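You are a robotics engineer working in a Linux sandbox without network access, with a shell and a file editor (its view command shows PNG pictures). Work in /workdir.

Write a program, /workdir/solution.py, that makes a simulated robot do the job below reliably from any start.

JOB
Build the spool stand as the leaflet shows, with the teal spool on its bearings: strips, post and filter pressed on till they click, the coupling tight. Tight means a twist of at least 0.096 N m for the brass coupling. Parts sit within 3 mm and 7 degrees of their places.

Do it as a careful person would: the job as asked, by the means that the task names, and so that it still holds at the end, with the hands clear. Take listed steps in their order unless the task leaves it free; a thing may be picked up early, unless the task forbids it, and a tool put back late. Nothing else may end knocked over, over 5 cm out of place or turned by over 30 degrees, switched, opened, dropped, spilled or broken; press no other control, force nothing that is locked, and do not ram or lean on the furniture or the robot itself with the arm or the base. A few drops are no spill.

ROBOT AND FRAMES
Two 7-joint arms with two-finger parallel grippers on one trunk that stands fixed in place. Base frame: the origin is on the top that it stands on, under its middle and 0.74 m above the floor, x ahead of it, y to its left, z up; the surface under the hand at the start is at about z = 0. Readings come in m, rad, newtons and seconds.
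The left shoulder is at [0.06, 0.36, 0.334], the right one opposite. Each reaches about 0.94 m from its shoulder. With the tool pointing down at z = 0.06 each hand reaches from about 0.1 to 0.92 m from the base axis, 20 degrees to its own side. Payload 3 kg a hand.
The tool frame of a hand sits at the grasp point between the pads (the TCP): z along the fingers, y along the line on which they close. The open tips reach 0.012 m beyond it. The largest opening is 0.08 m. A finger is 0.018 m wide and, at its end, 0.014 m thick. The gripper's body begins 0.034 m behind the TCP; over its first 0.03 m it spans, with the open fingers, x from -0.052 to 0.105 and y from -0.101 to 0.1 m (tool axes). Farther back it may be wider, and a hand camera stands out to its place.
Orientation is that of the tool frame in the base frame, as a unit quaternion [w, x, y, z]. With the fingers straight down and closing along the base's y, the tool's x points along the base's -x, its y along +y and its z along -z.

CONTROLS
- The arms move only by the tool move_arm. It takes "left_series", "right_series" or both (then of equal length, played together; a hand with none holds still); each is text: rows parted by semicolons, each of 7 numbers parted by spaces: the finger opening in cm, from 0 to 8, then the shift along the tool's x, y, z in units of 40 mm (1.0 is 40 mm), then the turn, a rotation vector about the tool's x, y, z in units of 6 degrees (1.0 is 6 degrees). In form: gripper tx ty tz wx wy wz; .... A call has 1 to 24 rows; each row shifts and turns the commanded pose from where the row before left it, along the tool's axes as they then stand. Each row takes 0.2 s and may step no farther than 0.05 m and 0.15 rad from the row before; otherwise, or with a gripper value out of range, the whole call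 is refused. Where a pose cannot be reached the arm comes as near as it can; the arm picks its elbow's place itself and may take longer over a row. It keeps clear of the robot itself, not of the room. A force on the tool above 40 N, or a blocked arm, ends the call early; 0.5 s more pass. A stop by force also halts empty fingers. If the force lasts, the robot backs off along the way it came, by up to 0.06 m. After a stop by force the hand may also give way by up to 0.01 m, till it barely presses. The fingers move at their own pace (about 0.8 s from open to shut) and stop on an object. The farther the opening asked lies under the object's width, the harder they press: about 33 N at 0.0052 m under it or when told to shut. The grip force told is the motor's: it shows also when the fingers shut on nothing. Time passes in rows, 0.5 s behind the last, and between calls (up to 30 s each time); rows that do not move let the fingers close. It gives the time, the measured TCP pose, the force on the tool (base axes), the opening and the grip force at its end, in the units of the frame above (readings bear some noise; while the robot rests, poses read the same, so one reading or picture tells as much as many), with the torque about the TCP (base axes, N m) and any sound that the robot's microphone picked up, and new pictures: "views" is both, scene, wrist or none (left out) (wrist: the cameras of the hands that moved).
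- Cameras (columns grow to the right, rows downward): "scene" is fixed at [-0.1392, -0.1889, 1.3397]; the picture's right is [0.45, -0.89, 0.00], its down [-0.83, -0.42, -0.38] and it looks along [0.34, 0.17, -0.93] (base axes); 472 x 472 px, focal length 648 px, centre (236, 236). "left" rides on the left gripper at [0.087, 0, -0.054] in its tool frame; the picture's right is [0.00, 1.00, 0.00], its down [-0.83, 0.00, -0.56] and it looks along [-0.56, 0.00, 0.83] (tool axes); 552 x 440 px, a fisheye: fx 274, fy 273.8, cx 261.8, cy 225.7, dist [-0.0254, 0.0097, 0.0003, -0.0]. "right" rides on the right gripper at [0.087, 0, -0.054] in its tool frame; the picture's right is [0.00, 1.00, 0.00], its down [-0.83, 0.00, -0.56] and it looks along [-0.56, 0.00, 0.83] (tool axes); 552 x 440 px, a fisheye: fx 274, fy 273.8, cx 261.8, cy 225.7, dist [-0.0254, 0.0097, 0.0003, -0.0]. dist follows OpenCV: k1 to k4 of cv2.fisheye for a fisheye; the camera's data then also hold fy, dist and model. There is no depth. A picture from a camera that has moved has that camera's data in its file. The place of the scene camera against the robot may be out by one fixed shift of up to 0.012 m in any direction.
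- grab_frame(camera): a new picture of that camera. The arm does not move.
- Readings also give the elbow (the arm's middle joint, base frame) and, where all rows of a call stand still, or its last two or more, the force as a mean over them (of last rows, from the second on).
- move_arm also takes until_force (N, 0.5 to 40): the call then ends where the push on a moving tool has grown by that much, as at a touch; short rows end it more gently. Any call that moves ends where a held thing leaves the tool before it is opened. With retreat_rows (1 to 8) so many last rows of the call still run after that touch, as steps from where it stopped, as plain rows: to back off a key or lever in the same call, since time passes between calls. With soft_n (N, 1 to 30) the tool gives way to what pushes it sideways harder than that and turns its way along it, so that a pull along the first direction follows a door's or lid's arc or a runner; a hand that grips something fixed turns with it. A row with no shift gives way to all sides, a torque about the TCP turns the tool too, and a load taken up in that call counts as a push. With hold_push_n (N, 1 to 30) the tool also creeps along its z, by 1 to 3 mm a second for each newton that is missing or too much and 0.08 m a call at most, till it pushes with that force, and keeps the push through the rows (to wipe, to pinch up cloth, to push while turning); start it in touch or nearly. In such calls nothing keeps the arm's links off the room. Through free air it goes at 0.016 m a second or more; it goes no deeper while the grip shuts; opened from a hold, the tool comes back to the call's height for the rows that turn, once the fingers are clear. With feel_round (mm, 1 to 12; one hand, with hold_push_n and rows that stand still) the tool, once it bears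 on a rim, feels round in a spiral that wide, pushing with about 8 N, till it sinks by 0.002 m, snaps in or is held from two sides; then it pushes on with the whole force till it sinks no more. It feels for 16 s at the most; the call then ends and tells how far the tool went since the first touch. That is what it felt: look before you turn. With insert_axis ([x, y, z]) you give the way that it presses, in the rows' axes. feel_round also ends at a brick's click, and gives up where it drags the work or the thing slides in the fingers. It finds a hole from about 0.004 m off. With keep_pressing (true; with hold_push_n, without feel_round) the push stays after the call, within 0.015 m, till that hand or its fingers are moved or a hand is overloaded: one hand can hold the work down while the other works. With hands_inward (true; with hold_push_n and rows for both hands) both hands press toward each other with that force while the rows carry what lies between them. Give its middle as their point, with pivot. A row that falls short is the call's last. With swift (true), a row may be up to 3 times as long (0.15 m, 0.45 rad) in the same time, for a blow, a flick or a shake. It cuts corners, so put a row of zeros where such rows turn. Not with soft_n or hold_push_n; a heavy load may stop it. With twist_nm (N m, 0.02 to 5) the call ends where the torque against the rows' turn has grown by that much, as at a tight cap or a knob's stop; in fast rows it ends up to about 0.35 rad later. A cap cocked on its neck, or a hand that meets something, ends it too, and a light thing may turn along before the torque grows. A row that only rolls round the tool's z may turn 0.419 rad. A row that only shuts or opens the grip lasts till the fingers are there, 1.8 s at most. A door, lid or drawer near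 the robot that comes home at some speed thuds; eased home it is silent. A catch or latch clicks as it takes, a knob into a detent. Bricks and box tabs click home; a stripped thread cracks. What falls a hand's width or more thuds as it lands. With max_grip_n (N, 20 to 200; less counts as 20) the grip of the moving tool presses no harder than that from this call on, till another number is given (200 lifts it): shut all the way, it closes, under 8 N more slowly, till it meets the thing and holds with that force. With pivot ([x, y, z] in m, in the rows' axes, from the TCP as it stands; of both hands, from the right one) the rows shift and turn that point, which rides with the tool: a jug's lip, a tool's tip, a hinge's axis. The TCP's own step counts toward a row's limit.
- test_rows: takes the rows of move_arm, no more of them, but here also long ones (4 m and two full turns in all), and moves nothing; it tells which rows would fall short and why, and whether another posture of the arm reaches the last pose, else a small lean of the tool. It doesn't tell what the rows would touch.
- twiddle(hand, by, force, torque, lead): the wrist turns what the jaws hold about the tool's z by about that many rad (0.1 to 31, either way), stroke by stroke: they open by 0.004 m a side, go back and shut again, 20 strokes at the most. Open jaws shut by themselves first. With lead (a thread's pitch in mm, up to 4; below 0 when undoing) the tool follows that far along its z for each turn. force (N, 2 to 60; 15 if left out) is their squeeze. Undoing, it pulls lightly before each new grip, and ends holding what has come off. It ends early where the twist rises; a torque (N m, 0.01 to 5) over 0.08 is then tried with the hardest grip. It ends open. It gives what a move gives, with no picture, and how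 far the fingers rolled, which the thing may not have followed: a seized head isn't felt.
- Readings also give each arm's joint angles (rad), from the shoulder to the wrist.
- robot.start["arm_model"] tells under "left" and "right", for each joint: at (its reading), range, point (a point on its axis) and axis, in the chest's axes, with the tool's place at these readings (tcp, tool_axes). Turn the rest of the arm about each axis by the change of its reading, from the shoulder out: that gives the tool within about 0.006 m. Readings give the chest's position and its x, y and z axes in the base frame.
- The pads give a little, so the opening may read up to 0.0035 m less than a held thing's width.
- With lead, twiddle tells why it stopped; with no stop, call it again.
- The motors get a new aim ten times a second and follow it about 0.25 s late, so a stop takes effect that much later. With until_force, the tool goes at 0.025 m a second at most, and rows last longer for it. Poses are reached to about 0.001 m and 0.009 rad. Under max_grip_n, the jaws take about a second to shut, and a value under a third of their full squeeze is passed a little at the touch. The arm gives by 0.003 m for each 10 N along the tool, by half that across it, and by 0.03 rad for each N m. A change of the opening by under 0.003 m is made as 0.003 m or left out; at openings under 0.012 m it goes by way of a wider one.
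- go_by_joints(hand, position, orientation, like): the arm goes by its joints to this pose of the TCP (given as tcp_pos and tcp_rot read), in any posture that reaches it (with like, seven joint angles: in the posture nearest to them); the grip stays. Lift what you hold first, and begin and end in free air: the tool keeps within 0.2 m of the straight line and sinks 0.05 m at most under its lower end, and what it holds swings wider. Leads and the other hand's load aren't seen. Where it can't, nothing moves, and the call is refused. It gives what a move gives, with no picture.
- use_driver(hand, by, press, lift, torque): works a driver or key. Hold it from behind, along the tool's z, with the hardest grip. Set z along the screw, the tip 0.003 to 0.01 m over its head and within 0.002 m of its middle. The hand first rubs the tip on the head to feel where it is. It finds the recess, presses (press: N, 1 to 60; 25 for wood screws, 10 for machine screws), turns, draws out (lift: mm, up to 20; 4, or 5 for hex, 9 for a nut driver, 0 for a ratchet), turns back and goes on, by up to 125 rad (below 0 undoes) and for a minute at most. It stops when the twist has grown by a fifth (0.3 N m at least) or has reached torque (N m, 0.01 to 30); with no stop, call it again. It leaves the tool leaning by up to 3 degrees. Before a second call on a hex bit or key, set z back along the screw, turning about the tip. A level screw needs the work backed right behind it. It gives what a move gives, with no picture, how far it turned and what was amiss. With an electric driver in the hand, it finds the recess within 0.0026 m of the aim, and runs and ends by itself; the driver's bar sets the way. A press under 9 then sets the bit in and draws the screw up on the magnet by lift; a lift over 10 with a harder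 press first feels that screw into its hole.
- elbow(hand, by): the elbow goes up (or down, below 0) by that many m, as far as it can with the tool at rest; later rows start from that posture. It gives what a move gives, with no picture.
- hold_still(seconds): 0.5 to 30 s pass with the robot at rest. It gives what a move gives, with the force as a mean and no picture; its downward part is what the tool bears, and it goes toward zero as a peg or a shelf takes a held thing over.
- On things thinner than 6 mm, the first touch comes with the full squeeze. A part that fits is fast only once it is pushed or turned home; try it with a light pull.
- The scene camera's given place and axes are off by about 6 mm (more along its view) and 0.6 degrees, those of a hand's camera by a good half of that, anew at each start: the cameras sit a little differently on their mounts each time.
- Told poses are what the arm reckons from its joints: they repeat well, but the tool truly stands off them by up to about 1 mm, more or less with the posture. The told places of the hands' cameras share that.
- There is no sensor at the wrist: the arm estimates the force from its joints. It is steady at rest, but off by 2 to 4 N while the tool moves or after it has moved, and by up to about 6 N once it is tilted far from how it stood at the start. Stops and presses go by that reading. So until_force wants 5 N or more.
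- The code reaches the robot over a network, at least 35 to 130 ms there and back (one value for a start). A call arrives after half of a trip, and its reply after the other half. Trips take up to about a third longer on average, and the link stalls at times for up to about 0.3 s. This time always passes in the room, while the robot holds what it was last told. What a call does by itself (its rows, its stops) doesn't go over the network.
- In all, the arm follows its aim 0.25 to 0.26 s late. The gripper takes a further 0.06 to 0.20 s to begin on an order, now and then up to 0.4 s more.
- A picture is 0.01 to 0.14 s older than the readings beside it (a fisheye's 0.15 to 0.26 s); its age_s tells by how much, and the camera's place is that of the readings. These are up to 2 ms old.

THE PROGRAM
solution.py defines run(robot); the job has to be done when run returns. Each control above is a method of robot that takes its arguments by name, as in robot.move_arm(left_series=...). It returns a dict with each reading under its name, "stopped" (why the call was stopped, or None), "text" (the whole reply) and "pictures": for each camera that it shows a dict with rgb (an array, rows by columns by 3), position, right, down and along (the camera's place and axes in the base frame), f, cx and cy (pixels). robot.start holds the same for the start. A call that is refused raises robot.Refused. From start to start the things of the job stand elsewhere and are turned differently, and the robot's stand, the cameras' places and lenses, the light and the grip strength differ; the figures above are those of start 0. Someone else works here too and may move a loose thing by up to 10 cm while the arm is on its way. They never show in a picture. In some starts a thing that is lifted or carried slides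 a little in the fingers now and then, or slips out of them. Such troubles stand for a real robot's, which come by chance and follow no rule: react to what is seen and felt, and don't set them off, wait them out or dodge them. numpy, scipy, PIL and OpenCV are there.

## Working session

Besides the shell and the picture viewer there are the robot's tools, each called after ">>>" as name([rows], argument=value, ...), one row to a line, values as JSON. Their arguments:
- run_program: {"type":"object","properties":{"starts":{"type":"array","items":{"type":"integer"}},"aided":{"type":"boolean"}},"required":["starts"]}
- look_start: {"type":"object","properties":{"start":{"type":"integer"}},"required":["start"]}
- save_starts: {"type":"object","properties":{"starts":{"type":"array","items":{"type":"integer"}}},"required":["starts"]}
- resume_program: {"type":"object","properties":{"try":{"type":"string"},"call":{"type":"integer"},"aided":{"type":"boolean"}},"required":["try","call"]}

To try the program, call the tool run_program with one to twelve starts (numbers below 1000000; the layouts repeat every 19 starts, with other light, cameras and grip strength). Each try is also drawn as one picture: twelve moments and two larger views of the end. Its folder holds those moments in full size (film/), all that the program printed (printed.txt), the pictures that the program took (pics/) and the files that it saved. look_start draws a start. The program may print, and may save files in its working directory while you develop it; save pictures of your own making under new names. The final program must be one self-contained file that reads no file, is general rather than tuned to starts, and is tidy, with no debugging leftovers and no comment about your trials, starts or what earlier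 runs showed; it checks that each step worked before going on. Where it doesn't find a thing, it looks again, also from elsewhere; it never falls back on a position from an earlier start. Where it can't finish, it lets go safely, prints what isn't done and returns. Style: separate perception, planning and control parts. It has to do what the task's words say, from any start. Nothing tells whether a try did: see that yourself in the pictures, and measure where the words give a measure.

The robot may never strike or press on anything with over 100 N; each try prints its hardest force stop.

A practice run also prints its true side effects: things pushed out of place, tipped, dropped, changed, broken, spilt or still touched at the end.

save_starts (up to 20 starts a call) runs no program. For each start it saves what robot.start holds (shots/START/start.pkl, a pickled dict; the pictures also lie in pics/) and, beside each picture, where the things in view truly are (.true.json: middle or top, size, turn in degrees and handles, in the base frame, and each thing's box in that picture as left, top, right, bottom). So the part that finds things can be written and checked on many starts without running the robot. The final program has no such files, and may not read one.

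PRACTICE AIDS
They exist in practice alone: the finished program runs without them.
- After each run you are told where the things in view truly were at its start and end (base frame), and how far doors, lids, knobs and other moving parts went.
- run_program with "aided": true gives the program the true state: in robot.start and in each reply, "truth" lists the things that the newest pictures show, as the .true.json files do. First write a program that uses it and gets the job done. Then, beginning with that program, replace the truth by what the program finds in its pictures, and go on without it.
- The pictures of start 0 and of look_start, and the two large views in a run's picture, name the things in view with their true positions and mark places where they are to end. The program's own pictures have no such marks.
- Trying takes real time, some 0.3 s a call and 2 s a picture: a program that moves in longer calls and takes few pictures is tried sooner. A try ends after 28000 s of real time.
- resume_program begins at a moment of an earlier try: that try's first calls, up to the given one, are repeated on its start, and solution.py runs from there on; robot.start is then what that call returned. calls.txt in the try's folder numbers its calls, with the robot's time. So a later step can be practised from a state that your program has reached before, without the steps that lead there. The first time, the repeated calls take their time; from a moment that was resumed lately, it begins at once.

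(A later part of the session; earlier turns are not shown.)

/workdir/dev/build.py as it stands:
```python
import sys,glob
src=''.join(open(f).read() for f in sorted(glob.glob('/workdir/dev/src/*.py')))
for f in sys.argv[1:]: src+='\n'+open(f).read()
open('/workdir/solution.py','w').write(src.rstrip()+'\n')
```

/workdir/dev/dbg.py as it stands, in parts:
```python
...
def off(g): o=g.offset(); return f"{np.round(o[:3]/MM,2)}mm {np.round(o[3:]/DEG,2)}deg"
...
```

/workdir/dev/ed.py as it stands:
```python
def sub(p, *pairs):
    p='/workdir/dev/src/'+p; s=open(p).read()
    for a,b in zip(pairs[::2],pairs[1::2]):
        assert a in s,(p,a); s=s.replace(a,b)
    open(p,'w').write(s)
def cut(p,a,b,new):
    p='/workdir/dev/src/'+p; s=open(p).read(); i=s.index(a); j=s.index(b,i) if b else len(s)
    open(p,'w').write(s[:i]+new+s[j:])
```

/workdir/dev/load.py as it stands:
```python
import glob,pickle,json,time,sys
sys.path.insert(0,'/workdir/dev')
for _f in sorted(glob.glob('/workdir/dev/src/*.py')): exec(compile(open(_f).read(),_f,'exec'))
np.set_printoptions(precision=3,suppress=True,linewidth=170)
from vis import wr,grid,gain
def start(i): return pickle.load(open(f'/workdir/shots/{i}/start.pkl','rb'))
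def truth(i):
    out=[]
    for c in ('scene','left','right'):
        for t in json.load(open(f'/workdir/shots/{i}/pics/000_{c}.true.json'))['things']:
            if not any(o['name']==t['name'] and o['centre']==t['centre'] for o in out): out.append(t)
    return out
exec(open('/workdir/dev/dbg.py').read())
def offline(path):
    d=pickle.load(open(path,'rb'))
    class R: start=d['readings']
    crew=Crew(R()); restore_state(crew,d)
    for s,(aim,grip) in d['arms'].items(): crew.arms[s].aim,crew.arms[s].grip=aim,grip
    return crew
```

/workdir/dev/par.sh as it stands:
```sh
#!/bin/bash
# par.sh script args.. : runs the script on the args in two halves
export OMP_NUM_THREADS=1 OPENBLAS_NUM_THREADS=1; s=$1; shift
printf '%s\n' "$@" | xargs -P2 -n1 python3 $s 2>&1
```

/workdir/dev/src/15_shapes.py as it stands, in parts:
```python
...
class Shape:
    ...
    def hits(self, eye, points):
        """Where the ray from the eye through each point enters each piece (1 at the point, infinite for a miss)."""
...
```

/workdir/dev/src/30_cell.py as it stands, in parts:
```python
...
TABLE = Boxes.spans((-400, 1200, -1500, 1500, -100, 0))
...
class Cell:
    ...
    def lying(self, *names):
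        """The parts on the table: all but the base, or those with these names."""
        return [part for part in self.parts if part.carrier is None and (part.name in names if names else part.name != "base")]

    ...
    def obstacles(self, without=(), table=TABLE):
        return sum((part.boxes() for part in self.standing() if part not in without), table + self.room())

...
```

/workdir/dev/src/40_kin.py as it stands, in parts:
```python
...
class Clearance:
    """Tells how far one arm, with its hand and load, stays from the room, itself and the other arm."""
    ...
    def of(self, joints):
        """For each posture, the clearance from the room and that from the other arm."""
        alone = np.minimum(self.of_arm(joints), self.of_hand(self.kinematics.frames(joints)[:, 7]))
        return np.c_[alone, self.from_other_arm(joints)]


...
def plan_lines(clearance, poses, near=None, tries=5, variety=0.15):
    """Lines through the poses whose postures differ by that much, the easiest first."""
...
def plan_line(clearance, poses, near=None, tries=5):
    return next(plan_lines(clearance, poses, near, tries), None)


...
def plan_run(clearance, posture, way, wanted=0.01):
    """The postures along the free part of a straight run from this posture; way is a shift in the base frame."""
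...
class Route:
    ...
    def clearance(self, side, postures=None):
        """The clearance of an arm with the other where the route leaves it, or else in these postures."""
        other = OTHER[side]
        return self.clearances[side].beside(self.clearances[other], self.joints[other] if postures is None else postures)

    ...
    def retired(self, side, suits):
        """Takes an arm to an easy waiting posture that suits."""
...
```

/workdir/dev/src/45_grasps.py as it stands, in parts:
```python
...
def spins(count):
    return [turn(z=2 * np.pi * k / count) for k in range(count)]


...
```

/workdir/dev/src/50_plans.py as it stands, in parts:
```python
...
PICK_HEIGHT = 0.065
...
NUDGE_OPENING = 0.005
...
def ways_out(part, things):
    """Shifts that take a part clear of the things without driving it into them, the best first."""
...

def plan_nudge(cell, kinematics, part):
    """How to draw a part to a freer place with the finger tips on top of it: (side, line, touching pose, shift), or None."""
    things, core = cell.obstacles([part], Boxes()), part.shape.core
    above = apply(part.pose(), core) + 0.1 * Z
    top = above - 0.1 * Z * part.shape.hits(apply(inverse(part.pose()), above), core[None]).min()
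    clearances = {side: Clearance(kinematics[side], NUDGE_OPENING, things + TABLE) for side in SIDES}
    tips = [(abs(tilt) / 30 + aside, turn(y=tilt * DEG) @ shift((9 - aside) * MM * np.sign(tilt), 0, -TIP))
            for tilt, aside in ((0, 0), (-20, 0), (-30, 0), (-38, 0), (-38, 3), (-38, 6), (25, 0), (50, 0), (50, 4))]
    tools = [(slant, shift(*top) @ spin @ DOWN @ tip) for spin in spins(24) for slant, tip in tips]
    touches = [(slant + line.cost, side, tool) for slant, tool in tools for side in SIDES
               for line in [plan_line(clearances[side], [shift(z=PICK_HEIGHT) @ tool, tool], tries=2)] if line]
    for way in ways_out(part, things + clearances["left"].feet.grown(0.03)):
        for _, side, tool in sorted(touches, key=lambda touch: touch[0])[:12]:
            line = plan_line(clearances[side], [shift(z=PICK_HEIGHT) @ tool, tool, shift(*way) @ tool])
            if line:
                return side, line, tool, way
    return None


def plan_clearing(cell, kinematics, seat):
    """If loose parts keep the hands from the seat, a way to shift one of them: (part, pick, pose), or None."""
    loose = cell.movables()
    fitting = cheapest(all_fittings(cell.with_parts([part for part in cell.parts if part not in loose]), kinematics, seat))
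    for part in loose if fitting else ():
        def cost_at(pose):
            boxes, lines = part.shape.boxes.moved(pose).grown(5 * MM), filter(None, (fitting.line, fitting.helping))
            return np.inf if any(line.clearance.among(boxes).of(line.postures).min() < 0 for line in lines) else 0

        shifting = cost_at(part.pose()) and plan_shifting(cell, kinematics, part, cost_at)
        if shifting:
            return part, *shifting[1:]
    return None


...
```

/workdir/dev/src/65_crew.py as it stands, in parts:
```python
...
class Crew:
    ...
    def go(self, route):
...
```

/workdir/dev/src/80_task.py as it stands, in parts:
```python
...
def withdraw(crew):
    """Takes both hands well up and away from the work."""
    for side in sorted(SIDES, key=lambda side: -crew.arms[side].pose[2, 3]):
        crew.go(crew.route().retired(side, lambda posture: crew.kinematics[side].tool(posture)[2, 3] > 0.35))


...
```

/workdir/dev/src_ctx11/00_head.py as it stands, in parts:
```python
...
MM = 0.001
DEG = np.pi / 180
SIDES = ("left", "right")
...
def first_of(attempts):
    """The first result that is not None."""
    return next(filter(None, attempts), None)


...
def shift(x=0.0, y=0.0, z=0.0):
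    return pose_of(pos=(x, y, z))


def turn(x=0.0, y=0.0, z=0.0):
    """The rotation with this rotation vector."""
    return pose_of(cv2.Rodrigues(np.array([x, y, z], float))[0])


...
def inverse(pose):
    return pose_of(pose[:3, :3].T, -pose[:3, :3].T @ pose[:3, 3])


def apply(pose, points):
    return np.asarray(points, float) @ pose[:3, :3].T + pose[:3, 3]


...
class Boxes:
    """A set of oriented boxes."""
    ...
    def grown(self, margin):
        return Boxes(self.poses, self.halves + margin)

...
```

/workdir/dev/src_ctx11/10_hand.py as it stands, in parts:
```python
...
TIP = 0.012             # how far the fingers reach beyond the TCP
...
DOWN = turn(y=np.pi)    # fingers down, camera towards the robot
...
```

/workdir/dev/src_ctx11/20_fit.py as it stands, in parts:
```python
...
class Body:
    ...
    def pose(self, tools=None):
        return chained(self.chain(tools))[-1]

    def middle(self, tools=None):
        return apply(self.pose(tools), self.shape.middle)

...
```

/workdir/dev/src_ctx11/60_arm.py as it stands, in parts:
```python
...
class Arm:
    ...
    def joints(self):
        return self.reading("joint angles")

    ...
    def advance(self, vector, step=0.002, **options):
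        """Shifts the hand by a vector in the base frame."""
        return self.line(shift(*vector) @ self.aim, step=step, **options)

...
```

```bash
cd /workdir; export OMP_NUM_THREADS=1 OPENBLAS_NUM_THREADS=1; grep -n "insert_axis\|hold_push" dev/src/*.py | cut -c1-200; grep -A14 ">> nudge" runs/071_start17/log.txt | cut -c1-220; cat dev/src/75_fitting.py
```

```text
dev/src/70_skills.py:89:    arm.advance(way, step=0.004, hold_push_n=7)
[68] >> nudge coupling
[69]   t=128.1 move r [ 550.  -167.5  433.6] F [ 0.4 -0.6  1.5] w4.3 g0 {'max_grip_n': 200}  
[70]   t=130.4 move l [411.1 375.5 189.4] F [-0.5 -0.8  1.1] w56.2 g0   
[71]   t=132.6 go_b l [478.6 410.3 565.2] F [1.2 0.1 1. ] w56.2 g0   
[72]   t=134.9 go_b r [423.6 120.1 298.6] F [ 1.7 -2.3  1.1] w4.3 g0   
[73]   t=137.2 go_b r [182.7 305.2 189.1] F [-0.5 -0.8 -1.6] w4.3 g0   
[74]   t=138.7 move r [182.1 305.5  97.2] F [ 0.3  2.8 -1.4] w4.3 g0   
[75]   t=139.9 move r [182.9 305.2  53. ] F [ 0.2  0.3 -0.7] w4.3 g0   
[76]   t=142.3 move r [182.3 305.4  32.9] F [-2.1 -0.7  1.5] w4.3 g0 {'until_force': 6}  stopped in row 9 (right hand): the force on the tool changed by as much as was asked; the commanded pose now lies on the row's line
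[77]   t=145.5 move r [210.4 288.8  22.9] F [-2.1 -0.2 13.7] w4.3 g0 {'hold_push_n': 7}  
[78]   t=146.9 move r [210.1 285.2  32.6] F [-1.2  0.5 -0.3] w4.3 g0   
[79]   t=148.1 move r [211.4 287.4  83.7] F [-0.2  1.7 -0.9] w4.3 g0   
[79] LOSE coupling [0.222 0.282 0.009]
[79] >> review
[79] >> look_at 
# ======================================================================================
# Control: fitting the parts
# ======================================================================================

THREAD_PITCH = 1.25 * MM
THREAD_LENGTH = 4.6 * MM        # how far above its seat the coupling rests before it is turned
SEATING_TORQUE, TIGHTENING_TORQUE = 0.12, 0.16      # N m; the job asks for 0.096 at least
PIN_AIMS = [(0, 0.2), (0, 0.8), (0.7, 0.3), (-0.7, 0.3), (0, -0.5), (0, 0.2)]       # where a bearing is tried, off its pin's axis
PRESSED_WIDTH = 27.8 * MM       # a frame with its strip pressed home is thinner than this


class Job:
    """The fitting of one part by one hand, with the other watching or helping. Offsets from the seat are in mm."""

    def __init__(self, crew, part, seat, fitting):
        self.crew, self.cell, self.part, self.seat, self.fitting = crew, crew.cell, part, seat, fitting
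        self.arm, self.helper = crew.arms[fitting.side], crew.arms[OTHER[fitting.side]]
        self.cameras, self.grasp = [fitting.side], fitting.hold.pose
        self.clicks, self.first_try = crew.link.clicks, self.holds_part

    @property
    def holds_part(self):
        return self.part.carrier in SIDES

    @property
    def clicked(self):
        return self.crew.link.clicks > self.clicks

    def tool(self, x=0.0, y=0.0, z=0.0):
        """The tool's pose with the part at that offset."""
        return self.seat.at(np.array([x, y, z]) * MM) @ self.fitting.spin @ self.grasp

    def left_to_go(self):
        """How far the part still is from its seat, along the way in, in mm."""
        return (self.arm.pose - self.tool())[:3, 3] @ self.seat.carrier.pose()[:3, 2] / MM

    def bring(self):
        """Takes the hand to the start of its way to the seat, and the other hand to where it is to help or to watch."""
        crew, planned = self.crew, self.seat.at()
        if self.fitting.helping:
            self.helper.set_grip(self.fitting.pinch[1].opening)
            route = plan_standby(crew.route(), self.fitting)
        else:
            route = plan_watch(self.cell, crew.route(), self.fitting, self.seat)
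        if route or self.fitting.helping:
            crew.go(route)
            self.cameras = SIDES
        else:
            crew.travel(self.arm.side, self.fitting.line)
        self.sight(touched=True)
        if apart(planned, self.seat.at())[0] > 12 * MM:
            raise Trouble("the base has been moved")

    def sight(self, touched=False, carried=True):
        """Corrects the places of the base, of what is fast on it and, if it has been carried, of the held part; gives the views."""
        base = self.cell.base.doubt(*LYING if touched else RESTING)
        held = [self.part] * (self.holds_part and carried)
        views = self.crew.sight(self.cameras, [base, *self.cell.landmarks(), *held], self.arm.side)
        self.grasp = inverse(self.part.place.pose) if held else self.grasp
        return views

    def bring_helper(self):
        """Takes the other hand on to the start of its way to the frame that it is to pinch."""
        self.crew.go(first_of(plan_help(self.crew.route(), self.fitting) for _ in range(3)))
        self.helper.way_out = [self.helper.aim]

    def pinch(self, frame_pose, views):
        """The other hand takes the frame at that pose gently; the views tell how the hands stand to each other."""
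        _, pinch = self.fitting.pinch
        goal = self.helper.pose @ inverse(views[0].tools[self.helper.side].pose) @ frame_pose @ pinch.pose
        self.helper.way_out = [goal @ shift(z=-PINCH_RUN)]
        self.helper.reach(goal @ shift(z=-0.03))
        self.helper.reach(goal, step=0.004, until_force=8)
        self.helper.set_grip(0, 20)

    def set_on(self, clear, short):
        """Lowers the part from a height at which it is clear; it has to come that near to its seat before it meets anything."""
        if not self.holds_part:
            self.grip_again()
        for attempt in itertools.takewhile(lambda _: self.left_to_go() > short, itertools.count()):
            if attempt == 4:
                raise Trouble(f"the {self.part.name} does not go into its place")
            self.arm.way_out = [self.tool(*self.seat.way[0] / MM)]
            self.arm.reach(self.tool(z=clear + 10), step=0.012)
            self.sight(touched=attempt > 0)
            self.arm.creep(self.tool(z=clear), (0, 0, -0.008))
            self.arm.line(self.tool(z=-4), step=0.002, until_force=6)
        self.settle()

    def settle(self):
        """From now on the part counts as sitting on its seat, and the hand leaves it upwards."""
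        self.cell.seat(self.part, self.seat, UPRIGHT if self.part.name == "strip" else self.fitting.spin)
        self.arm.way_out = [shift(z=0.055) @ self.arm.aim]

    def seek(self, part):
        """Looks how a part sits; gives the agreement (None if it is hidden) and its offset from its seat."""
        return seek_on_seat(self.cell, [view.steadied() for view in self.sight(touched=True)], part)

    def grip_again(self):
        """Takes hold of a part that is on its seat already, or part of the way there."""
        goal = self.tool(z=max(self.seek(self.part)[1][2] / MM, 0))
        self.arm.way_out = [shift(z=0.05) @ goal]
        self.arm.reach(shift(z=0.03) @ goal)
        self.arm.reach(goal, step=0.004, until_force=8)
        grip(self.arm, self.part, self.fitting.hold)
        del self.cell.fitted[self.seat.step]
        self.part.grasp = self.fitting.hold
        self.part.hand_to(self.arm.side, inverse(self.grasp), *GRIPPED)

    def check_click(self):
        """On a second try, the part may have clicked home in the first."""
        if self.first_try and not self.clicked:
            raise Trouble(f"the {self.part.name} has not clicked")

    def release(self):
        self.arm.set_grip(self.fitting.hold.opening)
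        self.arm.leave()

    def verify(self, distance=2.5, angle=5):
        """Looks whether the part sits within so many mm and degrees of its seat. On a second try, it has been felt there."""
        score, off = self.seek(self.part)
        if score is not None and score < 0.3 and self.first_try:
            raise Trouble(f"the {self.part.name} is not to be seen on its seat")
        if score is not None and score > 0.4 and (np.linalg.norm(off[:3]) > distance * MM or np.linalg.norm(off[3:5]) > angle * DEG):
            raise Trouble(f"the {self.part.name} does not sit right")


def fit_loosely(job):
    """A frame goes into its slot, and the spool onto its bearings, by its own weight."""
    job.set_on(15, 3)
    job.release()
    job.verify()


def fit_bearing(job):
    """Slides a bearing along its pin. If it is too low, it jams and pushes the base along; a frame gives way upwards."""
    if job.holds_part:
        find_pin(job)
    else:
        job.grip_again()
    for lift in (0.6, 1.0, 0.3, 1.4):
        job.arm.line(job.tool(0, lift, -1), step=0.002)
        job.sight(touched=True, carried=False)
        if job.left_to_go() < 1.8:
            break
    job.settle()
    job.release()
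    job.verify()


def find_pin(job):
    """Brings a bearing onto the end of its pin. Had it missed, it would have pushed the base along."""
    arm = job.arm
    arm.reach(job.tool(0, 30, 19), step=0.012)
    job.sight()
    for x, y in PIN_AIMS:
        arm.way_out = [job.tool(0, 0, 22), job.tool(0, 50, 22)]
        arm.reach(job.tool(z=21), step=0.008)
        job.sight(touched=(x, y) != PIN_AIMS[0])
        outward, pin = job.seat.carrier.pose()[:3, 2], job.seat.at()[:3, 3]
        arm.creep(job.tool(x, y, 15.8), -0.005 * outward)
        arm.line(job.tool(x, y, 9), step=0.001)
        job.sight(touched=True, carried=False)
        if (pin - job.seat.at()[:3, 3]) @ outward < 2.7 * MM:
            return
    arm.way_out = [job.tool(0, 0, 22), job.tool(0, 50, 22)]
    raise Trouble("the bearing does not go onto its pin")


def fit_strip(job):
    """One hand holds the strip slanted before the pins, the other presses its far end on; then the first presses its own."""
    upright = seat_of(job.cell, ("frame", job.seat.step[1]))
    if job.holds_part:
        press_far_end(job, upright)
    else:
        job.bring_helper()
        job.pinch(upright.at() @ shift(z=0.001), job.sight(touched=True))
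    press_near_end(job, upright)


def press_far_end(job, upright):
    """Holds a strip before the pins while the other hand pinches its far end onto the frame, and lets go of it."""
    arm, helper, frame = job.arm, job.helper, job.seat.carrier
    arm.reach(job.tool(0, 20, 14), step=0.012)
    job.sight()
    arm.way_out = [job.tool(0, 0, 14), job.tool(0, 55, 14)]
    arm.reach(job.tool(z=12), step=0.012)
    job.bring_helper()
    for _ in range(3):
        views = job.sight(touched=True)
        pressed = upright.at() @ righted(inverse(upright.pose) @ frame.place.pose)
        held = pressed @ shift(z=(RIB_TOP + 6.5) * MM) @ job.fitting.spin @ job.grasp
        arm.creep(held, -0.004 * pressed[:3, 2])
        job.pinch(pressed @ shift(z=0.004), views)
        job.cell.base.place.pose = swung(upright, strip_end(job.fitting.hold)) @ job.cell.base.pose()
        if helper.opening < PRESSED_WIDTH + 1 * MM:
            break
        helper.set_grip(PINCH_OPENING)
        arm.advance(0.008 * pressed[:3, 2])
        helper.reach(*helper.way_out)
    else:
        raise Trouble("the strip does not go onto its pin")
    job.settle()
    arm.set_grip(0.013)
    arm.reach(shift(z=0.012) @ arm.aim, step=0.004)


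def righted(leaning):
    """Where a frame that leans so against its seat will be once it is pressed upright."""
    tip = apply(leaning, (0, 0, PIN_TOP * MM))
    return shift(tip[0], tip[1] + 0.016 * (rotvec(leaning)[0] - 0.3 * DEG))


def swung(upright, end):
    """How the stand turns about the pin at this end of a frame while the other pin is drawn into the strip."""
    pin = apply(upright.at(), (end * PIN_X * MM, 0, PIN_TOP * MM))
    return shift(*pin) @ turn(z=end * 3.5 * DEG) @ shift(*-pin)


def press_near_end(job, upright):
    """While the other hand pinches one end of a strip, levels its other end with the frame and presses that on."""
    arm, helper = job.arm, job.helper

    def over(height, out):
        return upright.at() @ over_strip(job.fitting.hold, height, out)

    for _ in range(3):
        job.sight()
        arm.reach(over(27, 15))
        arm.line(over(12, 15), step=0.002, until_force=6)
        arm.reach(over(22, 15), step=0.005)
        arm.set_grip(PINCH_OPENING)
        arm.reach(over(22, 17))
        arm.reach(over(-3, 17), step=0.004, until_force=8)
        arm.set_grip(0)
        if arm.opening < PRESSED_WIDTH:
            break
        arm.set_grip(PINCH_OPENING)
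        arm.reach(over(27, 17), step=0.005)
        arm.set_grip(0.013)
    else:
        raise Trouble("the strip does not go onto its second pin")
    helper.set_grip(0)
    if helper.opening > PRESSED_WIDTH:
        raise Trouble("the strip is off its first pin")
    job.check_click()
    for hand in (helper, arm):
        hand.set_grip(0.036)
    arm.way_out = [over(45, 17)]
    for hand in (helper, arm):
        hand.leave()


def fit_by_pressing(job):
    """The post goes into its socket, and the filter onto the coupling, with a click."""
    job.set_on(12, 4.5)
    for force in (30, 38):
        if not job.clicked:
            job.arm.line(job.tool(z=-14), step=0.002, until_force=force)
    job.check_click()
    job.release()
    job.verify(2.5 if job.clicked else 1.2)


def fit_coupling(job):
    """Screws the coupling onto the post's stud, flat by flat, while the other hand keeps the stand from turning."""
    arm, helper, (frame, _) = job.arm, job.helper, job.fitting.pinch
    job.bring_helper()
    job.pinch(frame.pose() @ shift(z=-1.5 * MM), job.sight())
    job.set_on(11, 6.5)
    arm.set_grip(job.fitting.hold.opening)
    job.grasp = job.fitting.hold.pose
    for stroke in range(36):
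        arm.reach(job.tool(z=max(THREAD_LENGTH - stroke * STROKE / (2 * np.pi) * THREAD_PITCH, 0) / MM))
        if arm.twiddle(STROKE, SEATING_TORQUE, THREAD_PITCH):
            break
    else:
        raise Trouble("the coupling does not come tight")
    arm.twiddle(0.3, TIGHTENING_TORQUE, THREAD_PITCH)
    arm.way_out = [shift(z=0.045) @ arm.aim]
    arm.leave()
    helper.set_grip(0.036)
    helper.leave()
    job.verify(1.8)


FITTERS = {"frame": fit_loosely, "bearing": fit_bearing, "strip": fit_strip, "post": fit_by_pressing,
           "coupling": fit_coupling, "filter": fit_by_pressing, "spool": fit_loosely}
```

```bash
cd /workdir; export OMP_NUM_THREADS=1 OPENBLAS_NUM_THREADS=1; cat > tmp/e.py <<'E'
exec(open('dev/ed.py').read())
cut('50_plans.py', "def plan_nudge(", "def plan_clearing(", '''def touches(part):
    """Tool poses with the shut finger tips on top of the part's main piece, each with a cost for how it slants or stands off."""
    for along in (0, 4, -4):
        core = part.shape.core + along * MM * Z
        above = apply(part.pose(), core) + 0.1 * Z
        depth = 0.1 * part.shape.hits(apply(inverse(part.pose()), above), core[None]).min()
        for spin, tilt, inset in itertools.product(spins(24), (0, -20, -30, -38, 25, 50, 60), (0, 3)) if depth < 0.11 else ():
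            tool = shift(*above - depth * Z) @ spin @ DOWN @ turn(y=tilt * DEG) @ shift((9 - inset) * MM * np.sign(tilt), 0, -TIP)
            yield abs(tilt) / 30 + (abs(along) + inset) / 4, tool


def plan_nudge(cell, kinematics, part):
    """How to draw a part to a freer place with the finger tips on top of it: (side, line, touching pose, shift), or None."""
    things = cell.obstacles([part], Boxes())
    clearances = {side: Clearance(kinematics[side], NUDGE_OPENING, things + TABLE) for side in SIDES}
    reached = ((cost + line.cost, side, tool) for cost, tool in sorted(touches(part), key=lambda touch: touch[0]) for side in SIDES
               for line in itertools.islice(plan_lines(clearances[side], [shift(z=PICK_HEIGHT) @ tool, tool], tries=2), 1))
    options = sorted(itertools.islice(reached, 60), key=lambda option: option[0])[:12]
    for way in ways_out(part, things + clearances["left"].feet.grown(0.03)):
        for _, side, tool in options:
            line = plan_line(clearances[side], [shift(z=PICK_HEIGHT) @ tool, tool, shift(*way) @ tool])
            if line:
                return side, line, tool, way
    return None


''')
sub('70_skills.py', "arm.advance(way, step=0.004, hold_push_n=7)", "arm.advance(way, step=0.004, hold_push_n=7, insert_axis=(-touch[2, :3]).tolist())")
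sub('80_task.py', '''    for side in sorted(SIDES, key=lambda side: -crew.arms[side].pose[2, 3]):
        crew.go(crew.route().retired(side, lambda posture: crew.kinematics[side].tool(posture)[2, 3] > 0.35))''',
'''    def route_for(sides):
        route = crew.route()
        for side in sides:
            route = route and route.retired(side, lambda posture: crew.kinematics[side].tool(posture)[2, 3] > 0.35)
        return route

    crew.go(first_of(map(route_for, itertools.permutations(SIDES))))''')
E
python3 tmp/e.py; cat > tmp/t1.py <<'E'
exec(open('dev/load.py').read())
crew=offline('runs/071_start9/ck_0101.pkl')
c=crew.cell; p=c.lying('coupling')[0]
t=time.time(); r=plan_nudge(c,crew.kinematics,p); print(time.time()-t)
print(r and (r[0], r[2], r[3], r[1].cost)); print(p.middle())
E
python3 tmp/t1.py; tail -32 runs/071_start17/log.txt | cut -c1-170; ls runs/071_start17/ck*|tail -9
```

```text
1.1488556861877441
('left', array([[-0.5  ,  0.   , -0.866,  0.177],
       [ 0.   ,  1.   ,  0.   ,  0.365],
       [ 0.866,  0.   , -0.5  ,  0.032],
       [ 0.   ,  0.   ,  0.   ,  1.   ]]), array([0.05, 0.  , 0.  ]), np.float64(2.0316944629209317))
[0.173 0.366 0.009]
[1270]   t=1792.3 go_b l [574.1 548.2 454.6] F [-0.1  0.3  0.4] w33.9 g0   
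[1271]   t=1794.0 go_b l [584.6 419.  535.1] F [ 0.5 -0.4  1.4] w33.9 g0   
[1272]   t=1795.7 go_b l [599.4 275.9 492.1] F [1.3 0.1 1.7] w33.9 g0   
[1273]   t=1797.0 go_b l [565.8 173.5 392.1] F [ 1.5 -0.1  1.5] w33.9 g0  miss0.24 
[1273] >> back_off
[1273] CHECKPOINT 1273
[1274]   t=1801.5 go_b l [565.9 173.9 392.1] F [1.7 0.1 1.7] w33.9 g0  miss0.24 
[1274] >> back_off
[1274] CHECKPOINT 1274
[1275]   t=1806.0 go_b l [565.9 173.9 392.1] F [1.7 0.1 1.6] w33.9 g0  miss0.24 
[1275] >> back_off
[1275] CHECKPOINT 1275
[1276]   t=1811.2 go_b l [491.9  61.4 506.4] F [ 0.1 -0.6  0.6] w33.9 g0  miss0.17 
[1276] >> back_off
[1276] CHECKPOINT 1276
[1277]   t=1816.8 go_b l [564.9 148.8 423. ] F [ 0.6 -0.4  2. ] w33.9 g0   
[1277] >> back_off
[1277] CHECKPOINT 1277
[1278]   t=1822.7 go_b l [454.5 140.9 416.3] F [1.  0.3 0.3] w33.9 g0  miss0.11 
[1278] >> back_off
[1278] CHECKPOINT 1278
[1279]   t=1827.5 go_b l [461.3 156.  426. ] F [ 1.  -1.   0.8] w33.9 g0   
[1280]   t=1829.2 go_b l [413.4 227.3 572.2] F [ 2.2 -1.6  0.8] w33.9 g0   
[1281]   t=1830.2 go_b l [388.7 156.7 570.6] F [ 2.4  1.1 -0.1] w33.9 g0   
[1282]   t=1833.0 go_b r [433.  305.1 252.3] F [-0.9  1.5  0.9] w71.8 g0   
[1283]   t=1833.9 go_b r [465.5 292.7 213.2] F [-0.6 -1.1  3.5] w71.8 g0   
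[1284]   t=1834.8 go_b r [480.8 268.2 220.2] F [-1.   0.4  3.4] w71.8 g0   
[1285]   t=1836.5 go_b r [534.7 191.3 177.5] F [-1.9 -0.8  3. ] w71.8 g0   
[1286]   t=1839.1 go_b r [513.6   9.8 291. ] F [-1.   0.   1.9] w71.8 g0   
[1287]   t=1840.4 go_b r [ 534.9 -197.3  361.9] F [-1.2  0.1  2.2] w71.8 g0   
[1287] CHECKPOINT 1287
[1287] END 12 1247s
runs/071_start17/ck_1244.pkl
runs/071_start17/ck_1269.pkl
runs/071_start17/ck_1273.pkl
runs/071_start17/ck_1274.pkl
runs/071_start17/ck_1275.pkl
runs/071_start17/ck_1276.pkl
runs/071_start17/ck_1277.pkl
runs/071_start17/ck_1278.pkl
runs/071_start17/ck_1287.pkl
```

```bash
cd /workdir; export OMP_NUM_THREADS=1 OPENBLAS_NUM_THREADS=1; sed -n '/^\[126[0-9]\]/p' runs/071_start17/log.txt | cut -c1-170; cat > tmp/t1.py <<'E'
exec(open('dev/load.py').read())
for f in ['runs/071_start17/ck_1269.pkl']+[sorted(glob.glob(f'runs/071_start{s}/ck_*.pkl'))[-2] for s in (7,2)]:
    crew=offline(f)
    print(f,{s:(a.pose[:3,3],a.joints) for s,a in crew.arms.items()})
    r=crew.route()
    for s in SIDES:
        run=plan_run(r.clearance(s), r.joints[s], (0,0,0.4-r.tool(s)[2,3])); print(s, r.clearance(s).of(r.joints[s]), crew.kinematics[s].tool(run[-1])[:3,3])
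    for sides in itertools.permutations(SIDES):
        route = crew.route(); t=time.time()
        for side in sides:
            route = route and route.retired(side, lambda posture: crew.kinematics[side].tool(posture)[2, 3] > 0.35)
        print(sides, route and [(s,len(p),crew.kinematics[s].tool(p[-1])[:3,3]) for s,p,_ in route.moves], time.time()-t)
E
python3 tmp/t1.py
```

```text
[1260]   t=1778.9 move r [381.7 350.4 193.1] F [-1.1 -1.2 -0.8] w55.8 g45   
[1261]   t=1779.8 move r [381.  350.  190.3] F [-1.8  0.1 -1. ] w55.8 g45   
[1262]   t=1780.6 move r [381.5 351.1 188. ] F [ 0.   0.6 -0.5] w55.8 g45   
[1263]   t=1783.7 move r [382.  351.4 172.9] F [2.2 1.1 0.4] w55.8 g45 {'until_force': 6}  stopped in row 10 (right hand): the force on the tool changed by as much as was
[1264]   t=1784.9 move r [381.1 350.8 173. ] F [2.1 1.1 2.1] w71.8 g0 {'max_grip_n': 200}  
[1265]   t=1786.3 move r [381.6 350.9 190.5] F [ 0.2 -0.9  1.4] w71.8 g0   
[1266]   t=1787.3 move r [381.6 350.8 227. ] F [-1.4 -1.   2.4] w71.8 g0   
[1269]    fit ba 0.87 n137 [-0.2 -0.4 -0.1  0.  -0.   0.2] fr 0.93 n14 [ 0.   0.   0.  -0.   0.4  0. ] fr 0.72 n25 [-0.  -0.1  0.   0.  -1.1 -0.1] be 0.00 n0  be 0.00 n0 
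[1269]    err base[-0.9 -0.3 -0.7] frame[-0.9 -0.4 -0.2] frame[-1.   1.2 -0.2] bearing[-0.6 -2.8  0.5] bearing[-0.8 -2.7  0.6] bearing[-1.3  2.5  0.6] bearing[-2.1  2.4  
[1269]    fit sp 0.79 n121 [ 0.  -0.2 -1.2  0.1 -0.2 -0.1]
[1269] >> back_off
[1269] CHECKPOINT 1269
runs/071_start17/ck_1269.pkl {'left': (array([0.479, 0.53 , 0.232]), array([ 1.134, -0.62 , -1.508,  2.32 , -0.471,  1.148, -2.128])), 'right': (array([0.382, 0.351, 0.227]), array([1.084, 1.134, 0.113, 0.531, 0.   , 1.569, 0.855]))}
left [[0.04  0.009]] [0.479 0.53  0.4  ]
right [[0.017 0.009]] [0.382 0.351 0.227]
('left', 'right') None 3.232663154602051
('right', 'left') [('right', 1, array([ 0.571, -0.07 ,  0.477])), ('left', 1, array([0.511, 0.291, 0.445]))] 0.05336403846740723
runs/071_start7/ck_1188.pkl {'left': (array([0.295, 0.008, 0.228]), array([ 0.829, -0.206,  0.154,  2.588,  0.058,  0.784,  0.426])), 'right': (array([ 0.393, -0.073,  0.256]), array([ 1.908, -0.592, -1.283,  2.471, -0.255,  0.944, -1.587]))}
left [[0.02  0.014]] [0.294 0.008 0.343]
right [[0.04  0.014]] [ 0.392 -0.073  0.4  ]
('left', 'right') [('left', 3, array([0.364, 0.097, 0.375])), ('right', 1, array([ 0.55 , -0.168,  0.434]))] 0.22455430030822754
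('right', 'left') [('right', 1, array([ 0.55 , -0.168,  0.434])), ('left', 2, array([0.364, 0.097, 0.375]))] 0.2750735282897949
runs/071_start2/ck_1062.pkl {'left': (array([0.345, 0.002, 0.231]), array([ 0.66 , -0.023,  0.141,  2.354,  0.34 ,  1.033,  0.796])), 'right': (array([ 0.499, -0.132,  0.231]), array([-1.038,  0.393,  1.482,  2.283, -0.168,  0.946, -1.876]))}
left [[0.02  0.037]] [0.346 0.002 0.306]
right [[0.038 0.037]] [ 0.499 -0.132  0.4  ]
('left', 'right') [('left', 1, array([0.389, 0.064, 0.367])), ('right', 3, array([ 0.603, -0.397,  0.414]))] 0.6552338600158691
('right', 'left') [('right', 3, array([ 0.603, -0.397,  0.414])), ('left', 1, array([0.389, 0.064, 0.367]))] 0.2632770538330078
```

```bash
cd /workdir; export OMP_NUM_THREADS=1 OPENBLAS_NUM_THREADS=1; dev/par.sh dev/mock.py 9 17 5 6 2>&1 | cut -c1-300; python3 dev/build.py dev/harness.py
```

```text
9 done 12 calls 1052 z 0.57/0.29 carry 10.8 stray 0.02 gap 26@('filter',) 121s lay-st! slide-base nudge-coupling [ 0.05 -0.02  0.  ] 2s lay-fr nowatch be slide-strip-press0 lay-co lay-fi
5 done 12 calls 1030 z 0.57/0.25 carry 9.9 stray 0.07 gap 37@('coupling',) 74s slide-base slide-strip-press-3 lay-po lay-co lay-fi
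17 done 9 calls 1038 z 0.58/0.30 carry 10.7 stray 0.17 gap 35@('bearing', -1, -1) 220s slide-base-press-79 None Trouble: no nudge. lay-fr ('bearing', -1, -1) Trouble: the arms find no free way.@travel<bring slide-strip-press0 lay-po ('coupling',) Trouble: no nudge. ('coupling',) GIVEUP there have be
6 done 12 calls 941 z 0.57/0.30 carry 8.9 stray 0.01 gap 29@('strip', -1) 54s slide-strip-press0
```

>>> run_program(starts=[28,20,22,23], aided=true)

```text
start 28: the program ran to its end; ended at 2215 s after 1572 calls; force stops 0; side effects: none; picture: runs/073_start28/film.png
truly, at the start (base frame, m): white stand base middle [0.181, 0.113, 0.007], turned -46.0 degrees; blue side frame middle [0.47, 0.411, 0.012], turned -97.0 degrees; blue side frame middle [0.388, 0.027, 0.012], turned 112.0 degrees; ball bearing middle [0.211, -0.115, 0.015], turned -91.0 degrees; ball bearing middle [0.253, -0.116, 0.015], turned -91.0 degrees; ball bearing middle [0.295, -0.117, 0.015], turned -91.0 degrees; ball bearing middle [0.337, -0.117, 0.015], turned -91.0 degrees; teal filament spool middle [0.346, -0.195, 0.084], turned 9.0 degrees; yellow cover strip middle [0.362, 0.18, 0.005], turned -109.0 degrees; yellow cover strip middle [0.437, 0.242, 0.005], turned -88.0 degrees; blue guide post middle [0.279, 0.317, 0.01], turned -92.0 degrees; pink dust filter middle [0.294, 0.252, 0.011], turned -22.0 degrees; leaflet middle [0.573, 0.075, 0.133], turned -91.0 degrees; grey spool chock middle [0.346, -0.195, 0.011], turned -81.0 degrees; grey bearing holder middle [0.274, -0.116, 0.008], turned -91.0 degrees; blue radio module middle [0.375, -0.345, 0.007], turned -90.0 degrees
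truly, at the end (base frame, m): white stand base middle [0.306, 0.12, 0.007], turned -61.0 degrees; blue side frame middle [0.296, 0.086, 0.027], turned 29.0 degrees; blue side frame middle [0.271, 0.13, 0.027], turned -151.0 degrees; ball bearing middle [0.337, 0.105, 0.037], turned -152.0 degrees; ball bearing middle [0.258, 0.061, 0.037], turned -151.0 degrees; ball bearing middle [0.309, 0.155, 0.037], turned 30.0 degrees; ball bearing middle [0.231, 0.11, 0.037], turned 29.0 degrees; teal filament spool middle [0.284, 0.107, 0.116], turned 29.0 degrees; yellow cover strip middle [0.302, 0.076, 0.037], turned 29.0 degrees; yellow cover strip middle [0.266, 0.14, 0.037], turned -151.0 degrees; blue guide post middle [0.373, 0.158, 0.042], turned 120.0 degrees; brass coupling middle [0.373, 0.158, 0.083], turned -31.0 degrees; pink dust filter middle [0.373, 0.158, 0.101], turned 156.0 degrees; leaflet middle [0.573, 0.075, 0.133], turned -91.0 degrees; grey spool chock middle [0.346, -0.195, 0.011], turned -81.0 degrees; blue radio module middle [0.375, -0.345, 0.007], turned -90.0 degrees
Trouble: the left arm ended 55 mm short: None.
Trouble: the left arm ended 54 mm short: None.
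Trouble: the filter is not where it should be.
done 12 calls 1572

start 20: the program ran to its end; ended at 2076 s after 1560 calls; force stops 0; side effects: none; picture: runs/073_start20/film.png
truly, at the start (base frame, m): white stand base middle [0.353, -0.06, 0.007], turned -106.0 degrees; blue side frame middle [0.169, 0.188, 0.012], turned 32.0 degrees; blue side frame middle [0.284, 0.354, 0.012], turned 26.0 degrees; ball bearing middle [0.194, -0.174, 0.015], turned -91.0 degrees; ball bearing middle [0.236, -0.175, 0.015], turned -91.0 degrees; ball bearing middle [0.278, -0.176, 0.015], turned -91.0 degrees; ball bearing middle [0.32, -0.177, 0.015], turned -91.0 degrees; teal filament spool middle [0.375, -0.27, 0.084], turned -13.0 degrees; yellow cover strip middle [0.422, 0.095, 0.005], turned -94.0 degrees; yellow cover strip middle [0.505, 0.147, 0.005], turned -93.0 degrees; blue guide post middle [0.522, 0.307, 0.01], turned -159.0 degrees; brass coupling middle [0.189, 0.099, 0.009], turned -80.0 degrees; pink dust filter middle [0.341, 0.202, 0.011], turned 107.0 degrees; grey spool chock middle [0.375, -0.27, 0.011], turned -103.0 degrees; blue radio module middle [0.425, -0.395, 0.007], turned -90.0 degrees; green motor driver middle [0.365, -0.395, 0.011], turned -90.0 degrees
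truly, at the end (base frame, m): white stand base middle [0.307, 0.052, 0.007], turned -112.0 degrees; blue side frame middle [0.274, 0.039, 0.027], turned -22.0 degrees; blue side frame middle [0.293, 0.085, 0.027], turned 158.0 degrees; ball bearing middle [0.231, 0.053, 0.037], turned 158.0 degrees; ball bearing middle [0.314, 0.018, 0.037], turned -23.0 degrees; teal filament spool middle [0.284, 0.063, 0.116], turned -22.0 degrees; yellow cover strip middle [0.27, 0.028, 0.037], turned -22.0 degrees; blue guide post middle [0.378, 0.023, 0.042], turned -112.0 degrees; brass coupling middle [0.378, 0.023, 0.083], turned 97.0 degrees; pink dust filter middle [0.378, 0.023, 0.101], turned 82.0 degrees; leaflet middle [0.634, -0.62, 0.133], turned -90.0 degrees
Trouble: the strip does not go onto its pin.
Trouble: the strip does not go onto its pin.
Trouble: the strip does not go onto its pin.
Trouble: the coupling is not where it should be.
done 12 calls 1560

start 22: the program ran to its end; ended at 1646 s after 1240 calls; force stops 0; side effects: none; picture: runs/073_start22/film.png
truly, at the start (base frame, m): white stand base middle [0.329, -0.006, 0.007], turned 87.0 degrees; blue side frame middle [0.478, 0.306, 0.012], turned 112.0 degrees; blue side frame middle [0.364, 0.135, 0.012], turned -92.0 degrees; ball bearing middle [0.215, -0.134, 0.015], turned -103.0 degrees; ball bearing middle [0.256, -0.144, 0.015], turned -103.0 degrees; ball bearing middle [0.297, -0.153, 0.015], turned -103.0 degrees; teal filament spool middle [0.353, -0.26, 0.084], turned -12.0 degrees; yellow cover strip middle [0.428, 0.134, 0.005], turned -93.0 degrees; yellow cover strip middle [0.477, 0.153, 0.005], turned -91.0 degrees; blue guide post middle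 [0.267, 0.341, 0.01], turned 96.0 degrees; brass coupling middle [0.238, 0.271, 0.009], turned -83.0 degrees; pink dust filter middle [0.29, 0.191, 0.011], turned -32.0 degrees; leaflet middle [0.617, -0.002, 0.133], turned -91.0 degrees; grey spool chock middle [0.353, -0.26, 0.011], turned -102.0 degrees; blue radio module middle [0.425, -0.395, 0.007], turned -90.0 degrees; green motor driver middle [0.365, -0.395, 0.011], turned -90.0 degrees
truly, at the end (base frame, m): white stand base middle [0.326, -0.013, 0.007], turned 89.0 degrees; blue side frame middle [0.352, 0.012, 0.027], turned 179.0 degrees; blue side frame middle [0.351, -0.039, 0.027], turned -1.0 degrees; ball bearing middle [0.397, -0.042, 0.037], turned -7.0 degrees; teal filament spool middle [0.352, -0.014, 0.116], turned 179.0 degrees; yellow cover strip middle [0.351, -0.05, 0.037], turned -1.0 degrees; blue guide post middle [0.25, -0.012, 0.042], turned -91.0 degrees; brass coupling middle [0.25, -0.012, 0.083], turned -62.0 degrees; pink dust filter middle [0.25, -0.012, 0.101], turned 48.0 degrees; leaflet middle [0.617, -0.002, 0.133], turned -91.0 degrees; green motor driver middle [0.415, -0.45, 0.011], turned -90.0 degrees; leaflet middle [0.634, -0.62, 0.133], turned -90.0 degrees; purple motor driver middle [0.365, -0.45, 0.011], turned -90.0 degrees; blue radio module middle [0.425, -0.395, 0.007], turned -90.0 degrees; green motor driver middle [0.365, -0.395, 0.011], turned -90.0 degrees; green motor driver middle [0.315, -0.45, 0.011], turned -90.0 degrees
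Trouble: the strip does not go onto its pin.
done 12 calls 1240

start 23: the program ran to its end; ended at 249 s after 192 calls; force stops 0; side effects: none; picture: runs/073_start23/film.png
truly, at the start (base frame, m): white stand base middle [0.402, -0.024, 0.007], turned -47.0 degrees; blue side frame middle [0.184, -0.017, 0.012], turned -142.0 degrees; blue side frame middle [0.474, 0.269, 0.012], turned 7.0 degrees; ball bearing middle [0.235, -0.171, 0.015], turned -90.0 degrees; ball bearing middle [0.277, -0.171, 0.015], turned -90.0 degrees; ball bearing middle [0.319, -0.171, 0.015], turned -90.0 degrees; ball bearing middle [0.361, -0.171, 0.015], turned -90.0 degrees; teal filament spool middle [0.433, -0.259, 0.084], turned 16.0 degrees; yellow cover strip middle [0.404, 0.16, 0.005], turned -82.0 degrees; yellow cover strip middle [0.466, 0.157, 0.005], turned -90.0 degrees; blue guide post middle [0.308, 0.226, 0.01], turned -23.0 degrees; brass coupling middle [0.3, 0.369, 0.009], turned 173.0 degrees; pink dust filter middle [0.195, 0.112, 0.011], turned -5.0 degrees; leaflet middle [0.634, -0.02, 0.133], turned -90.0 degrees; blue radio module middle [0.425, -0.395, 0.007], turned -90.0 degrees; grey spool chock middle [0.433, -0.259, 0.011], turned -74.0 degrees
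truly, at the end (base frame, m): white stand base middle [0.339, 0.001, 0.007], turned -50.0 degrees; blue side frame middle [0.184, -0.017, 0.012], turned -142.0 degrees; blue side frame middle [0.474, 0.269, 0.012], turned 7.0 degrees; ball bearing middle [0.235, -0.171, 0.015], turned -90.0 degrees; ball bearing middle [0.277, -0.171, 0.015], turned -90.0 degrees; ball bearing middle [0.319, -0.171, 0.015], turned -90.0 degrees; ball bearing middle [0.361, -0.171, 0.015], turned -90.0 degrees; teal filament spool middle [0.433, -0.259, 0.084], turned 16.0 degrees; yellow cover strip middle [0.404, 0.16, 0.005], turned -82.0 degrees; yellow cover strip middle [0.466, 0.157, 0.005], turned -90.0 degrees; blue guide post middle [0.308, 0.226, 0.01], turned -23.0 degrees; brass coupling middle [0.3, 0.369, 0.009], turned 173.0 degrees; pink dust filter middle [0.195, 0.112, 0.011], turned -5.0 degrees; grey bearing holder middle [0.298, -0.171, 0.008], turned -90.0 degrees; grey spool chock middle [0.433, -0.259, 0.011], turned -74.0 degrees; leaflet middle [0.634, -0.02, 0.133], turned -90.0 degrees
Trouble: the table's edges, the base or the spool are not in sight.
Trouble: the table's edges, the base or the spool are not in sight.
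Trouble: the table's edges, the base or the spool are not in sight.
Trouble: the pictures of the base do not agree.
Trouble: the table's edges, the base or the spool are not in sight.
Trouble: the table's edges, the base or the spool are not in sight.
Trouble: the table's edges, the base or the spool are not in sight.
Trouble: the table's edges, the base or the spool are not in sight.
Giving up: there have been too many troubles. Not done: frame, frame, bearing, bearing, bearing, bearing, strip, strip, post, coupling, filter, spool
crashed: SystemError('early stop')
done 0 calls 192
```

```bash
cd /workdir; cat dev/src/68_survey.py; grep -v "go_b\|move " runs/073_start23/log.txt | cut -c1-200 | head -60
```

```text
# ======================================================================================
# Control: looking round
# ======================================================================================

def survey(crew):
    """Pictures of the whole table from above, two with each hand; after a trouble, from other places."""
    def overhead(side, y):
        x, z, tilt = (0.4, 0.32, 30 * DEG) + crew.rng.uniform(-1, 1, 3) * (0.04, 0.025, 6 * DEG) * min(crew.troubles, 1)
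        crew.arms[side].reach(shift(x, y, z) @ DOWN @ turn(y=tilt), step=0.04)
        return crew.look(side)[0]

    left, right = max(0.33, crew.arms["left"].pose[1, 3]), crew.arms["right"].pose[1, 3]
    views = [overhead("right", right - 0.03), overhead("left", max(left - 0.22, right + 0.27)), overhead("left", left)]
    return views + [overhead("right", min(right + 0.18, left - 0.3))]


def look_from_round(crew, side, target, distances, rounds):
    """Views of the target by one hand, one for each round's slants, from directions that differ."""
    views = []
    for slants in rounds:
        def penalty(tool):
            return 8 * tool[2, 3] + sum(3 * max(0, 1.6 - apart(tool, view.tools[side].pose)[1]) for view in views)

        if crew.go_and_look(side, target, distances, slants, penalty):
            views += crew.look(side)
    return views


def calibrate(crew, views):
    """Finds how each camera sits on its hand, by looking at the base from several sides; gives all views."""
    cell = crew.cell
    for side in SIDES:
        views = views + look_from_round(crew, side, cell.base.middle(), (0.15, 0.2, 0.27), ((5, 20), (35, 45), (25, 40)))
    fit(views, [cell.base], cell.parts, (20, 14, 8, 4))
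    if agreement(fit(views, cell.lying("base", "frame", "strip"), cell.parts), cell.base) < 0.7:
        raise Trouble("the pictures of the base do not agree")
    for lens in crew.lenses.values():
        lens.prior, lens.spread = lens.pose, lens.spread * 1e-4
    return views


def take_stock(crew):
    """Finds the room's walls and the parts of the kit."""
    first = crew.look(*SIDES)
    views = survey(crew)
    furnish(crew.cell, views, first)
    for name in ("frame", "strip"):
        find_loose(crew.cell, KINDS[name], views)
    views = calibrate(crew, views)
    for name in ("post", "bearing", "filter", "coupling"):
        find_loose(crew.cell, KINDS[name], views)
    if crew.cell.missing():
        review(crew)


def start_over(crew):
    for side in SIDES:
        crew.go(crew.route().to(side, crew.homes[side]))
    crew.forget()


def look_at(crew, place):
    """Views of a place on the table from several sides, by an empty hand if one gets there."""
    cell = crew.cell
    distances = (0.33, 0.38) if KINDS["spool"] in cell.missing() else (0.18, 0.23, 0.28, 0.34)
    for side in sorted(SIDES, key=lambda side: (bool(cell.held_by(side)), -place[1] * crew.kinematics[side].shoulder[1])):
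        views = look_from_round(crew, side, place, distances, ((5, 20, 35), (25, 40), (25, 40)))
        if views:
            break
    return views


def review(crew):
    """Looks again at the base and wherever something went amiss, and goes on over the table while a part is missing."""
    cell, seen = crew.cell, []
    cell.hints.insert(0, cell.base.middle())
    rows = np.arange(cell.left_edge - 0.14, cell.open_air[0, 1] - 0.25, -0.22)
    grid = sorted((np.array([x, y, 0]) for x in (0.4, 0.17, 0.62) for y in rows), key=lambda spot: -np.linalg.norm(spot - cell.hints[-1]))
    while cell.hints or grid and cell.missing():
        place = (cell.hints or grid).pop()
        if all(np.linalg.norm((place - other)[:2]) > 0.07 for other in seen):
            seen.append(place)
            revise(cell, look_at(crew, place), place)


[0] >> take_stock
[15] TROUBLE the table's edges, the base or the spool are not in sight @ furnish:912<take_stock:2266
[20] >> take_stock
[35] TROUBLE the table's edges, the base or the spool are not in sight @ furnish:912<take_stock:2266
[40] >> take_stock
[55] TROUBLE the table's edges, the base or the spool are not in sight @ furnish:912<take_stock:2266
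[60] >> take_stock
[75] enter base mid [ 0.399 -0.025  0.007] up [-0.  0.  1.] 
[75] enter spool mid [ 0.431 -0.261  0.084] up [0. 1. 0.] 
[75] enter frame mid [ 0.176 -0.019  0.012] up [-0.  0.  1.] 
[75] enter frame mid [0.473 0.274 0.012] up [-0. -0.  1.] 
[75] enter strip mid [0.466 0.158 0.004] up [-0. -0.  1.] 
[75] enter strip mid [0.402 0.161 0.004] up [-0. -0.  1.] 
[107] TROUBLE the pictures of the base do not agree @ calibrate:2256<take_stock:2269
[115] >> take_stock
[130] TROUBLE the table's edges, the base or the spool are not in sight @ furnish:912<take_stock:2266
[137] >> take_stock
[152] TROUBLE the table's edges, the base or the spool are not in sight @ furnish:912<take_stock:2266
[157] >> take_stock
[172] TROUBLE the table's edges, the base or the spool are not in sight @ furnish:912<take_stock:2266
[177] >> take_stock
[192] TROUBLE the table's edges, the base or the spool are not in sight @ furnish:912<take_stock:2266
[192] >> back_off
[192] Traceback (most recent call last):
  File "solution.py", line 3058, in run
    try: _run(robot)
         ~~~~^^^^^^^
  File "solution.py", line 2918, in run
    persist(crew, task, back_off)
    ~~~~~~~^^^^^^^^^^^^^^^^^^^^^^
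  File "solution.py", line 2894, in persist
    return task(crew)
  File "solution.py", line 3021, in g
    if name == 'back_off' and TROUBLES[0] >= MAX_TROUBLES and len(CREW[0].cell.done) < 12: raise SystemError('early stop')
                                                                                           ^^^^^^^^^^^^^^^^^^^^^^^^^^^^^^^
SystemError: early stop

[192] CHECKPOINT 0192
[192] END 0 140s
```

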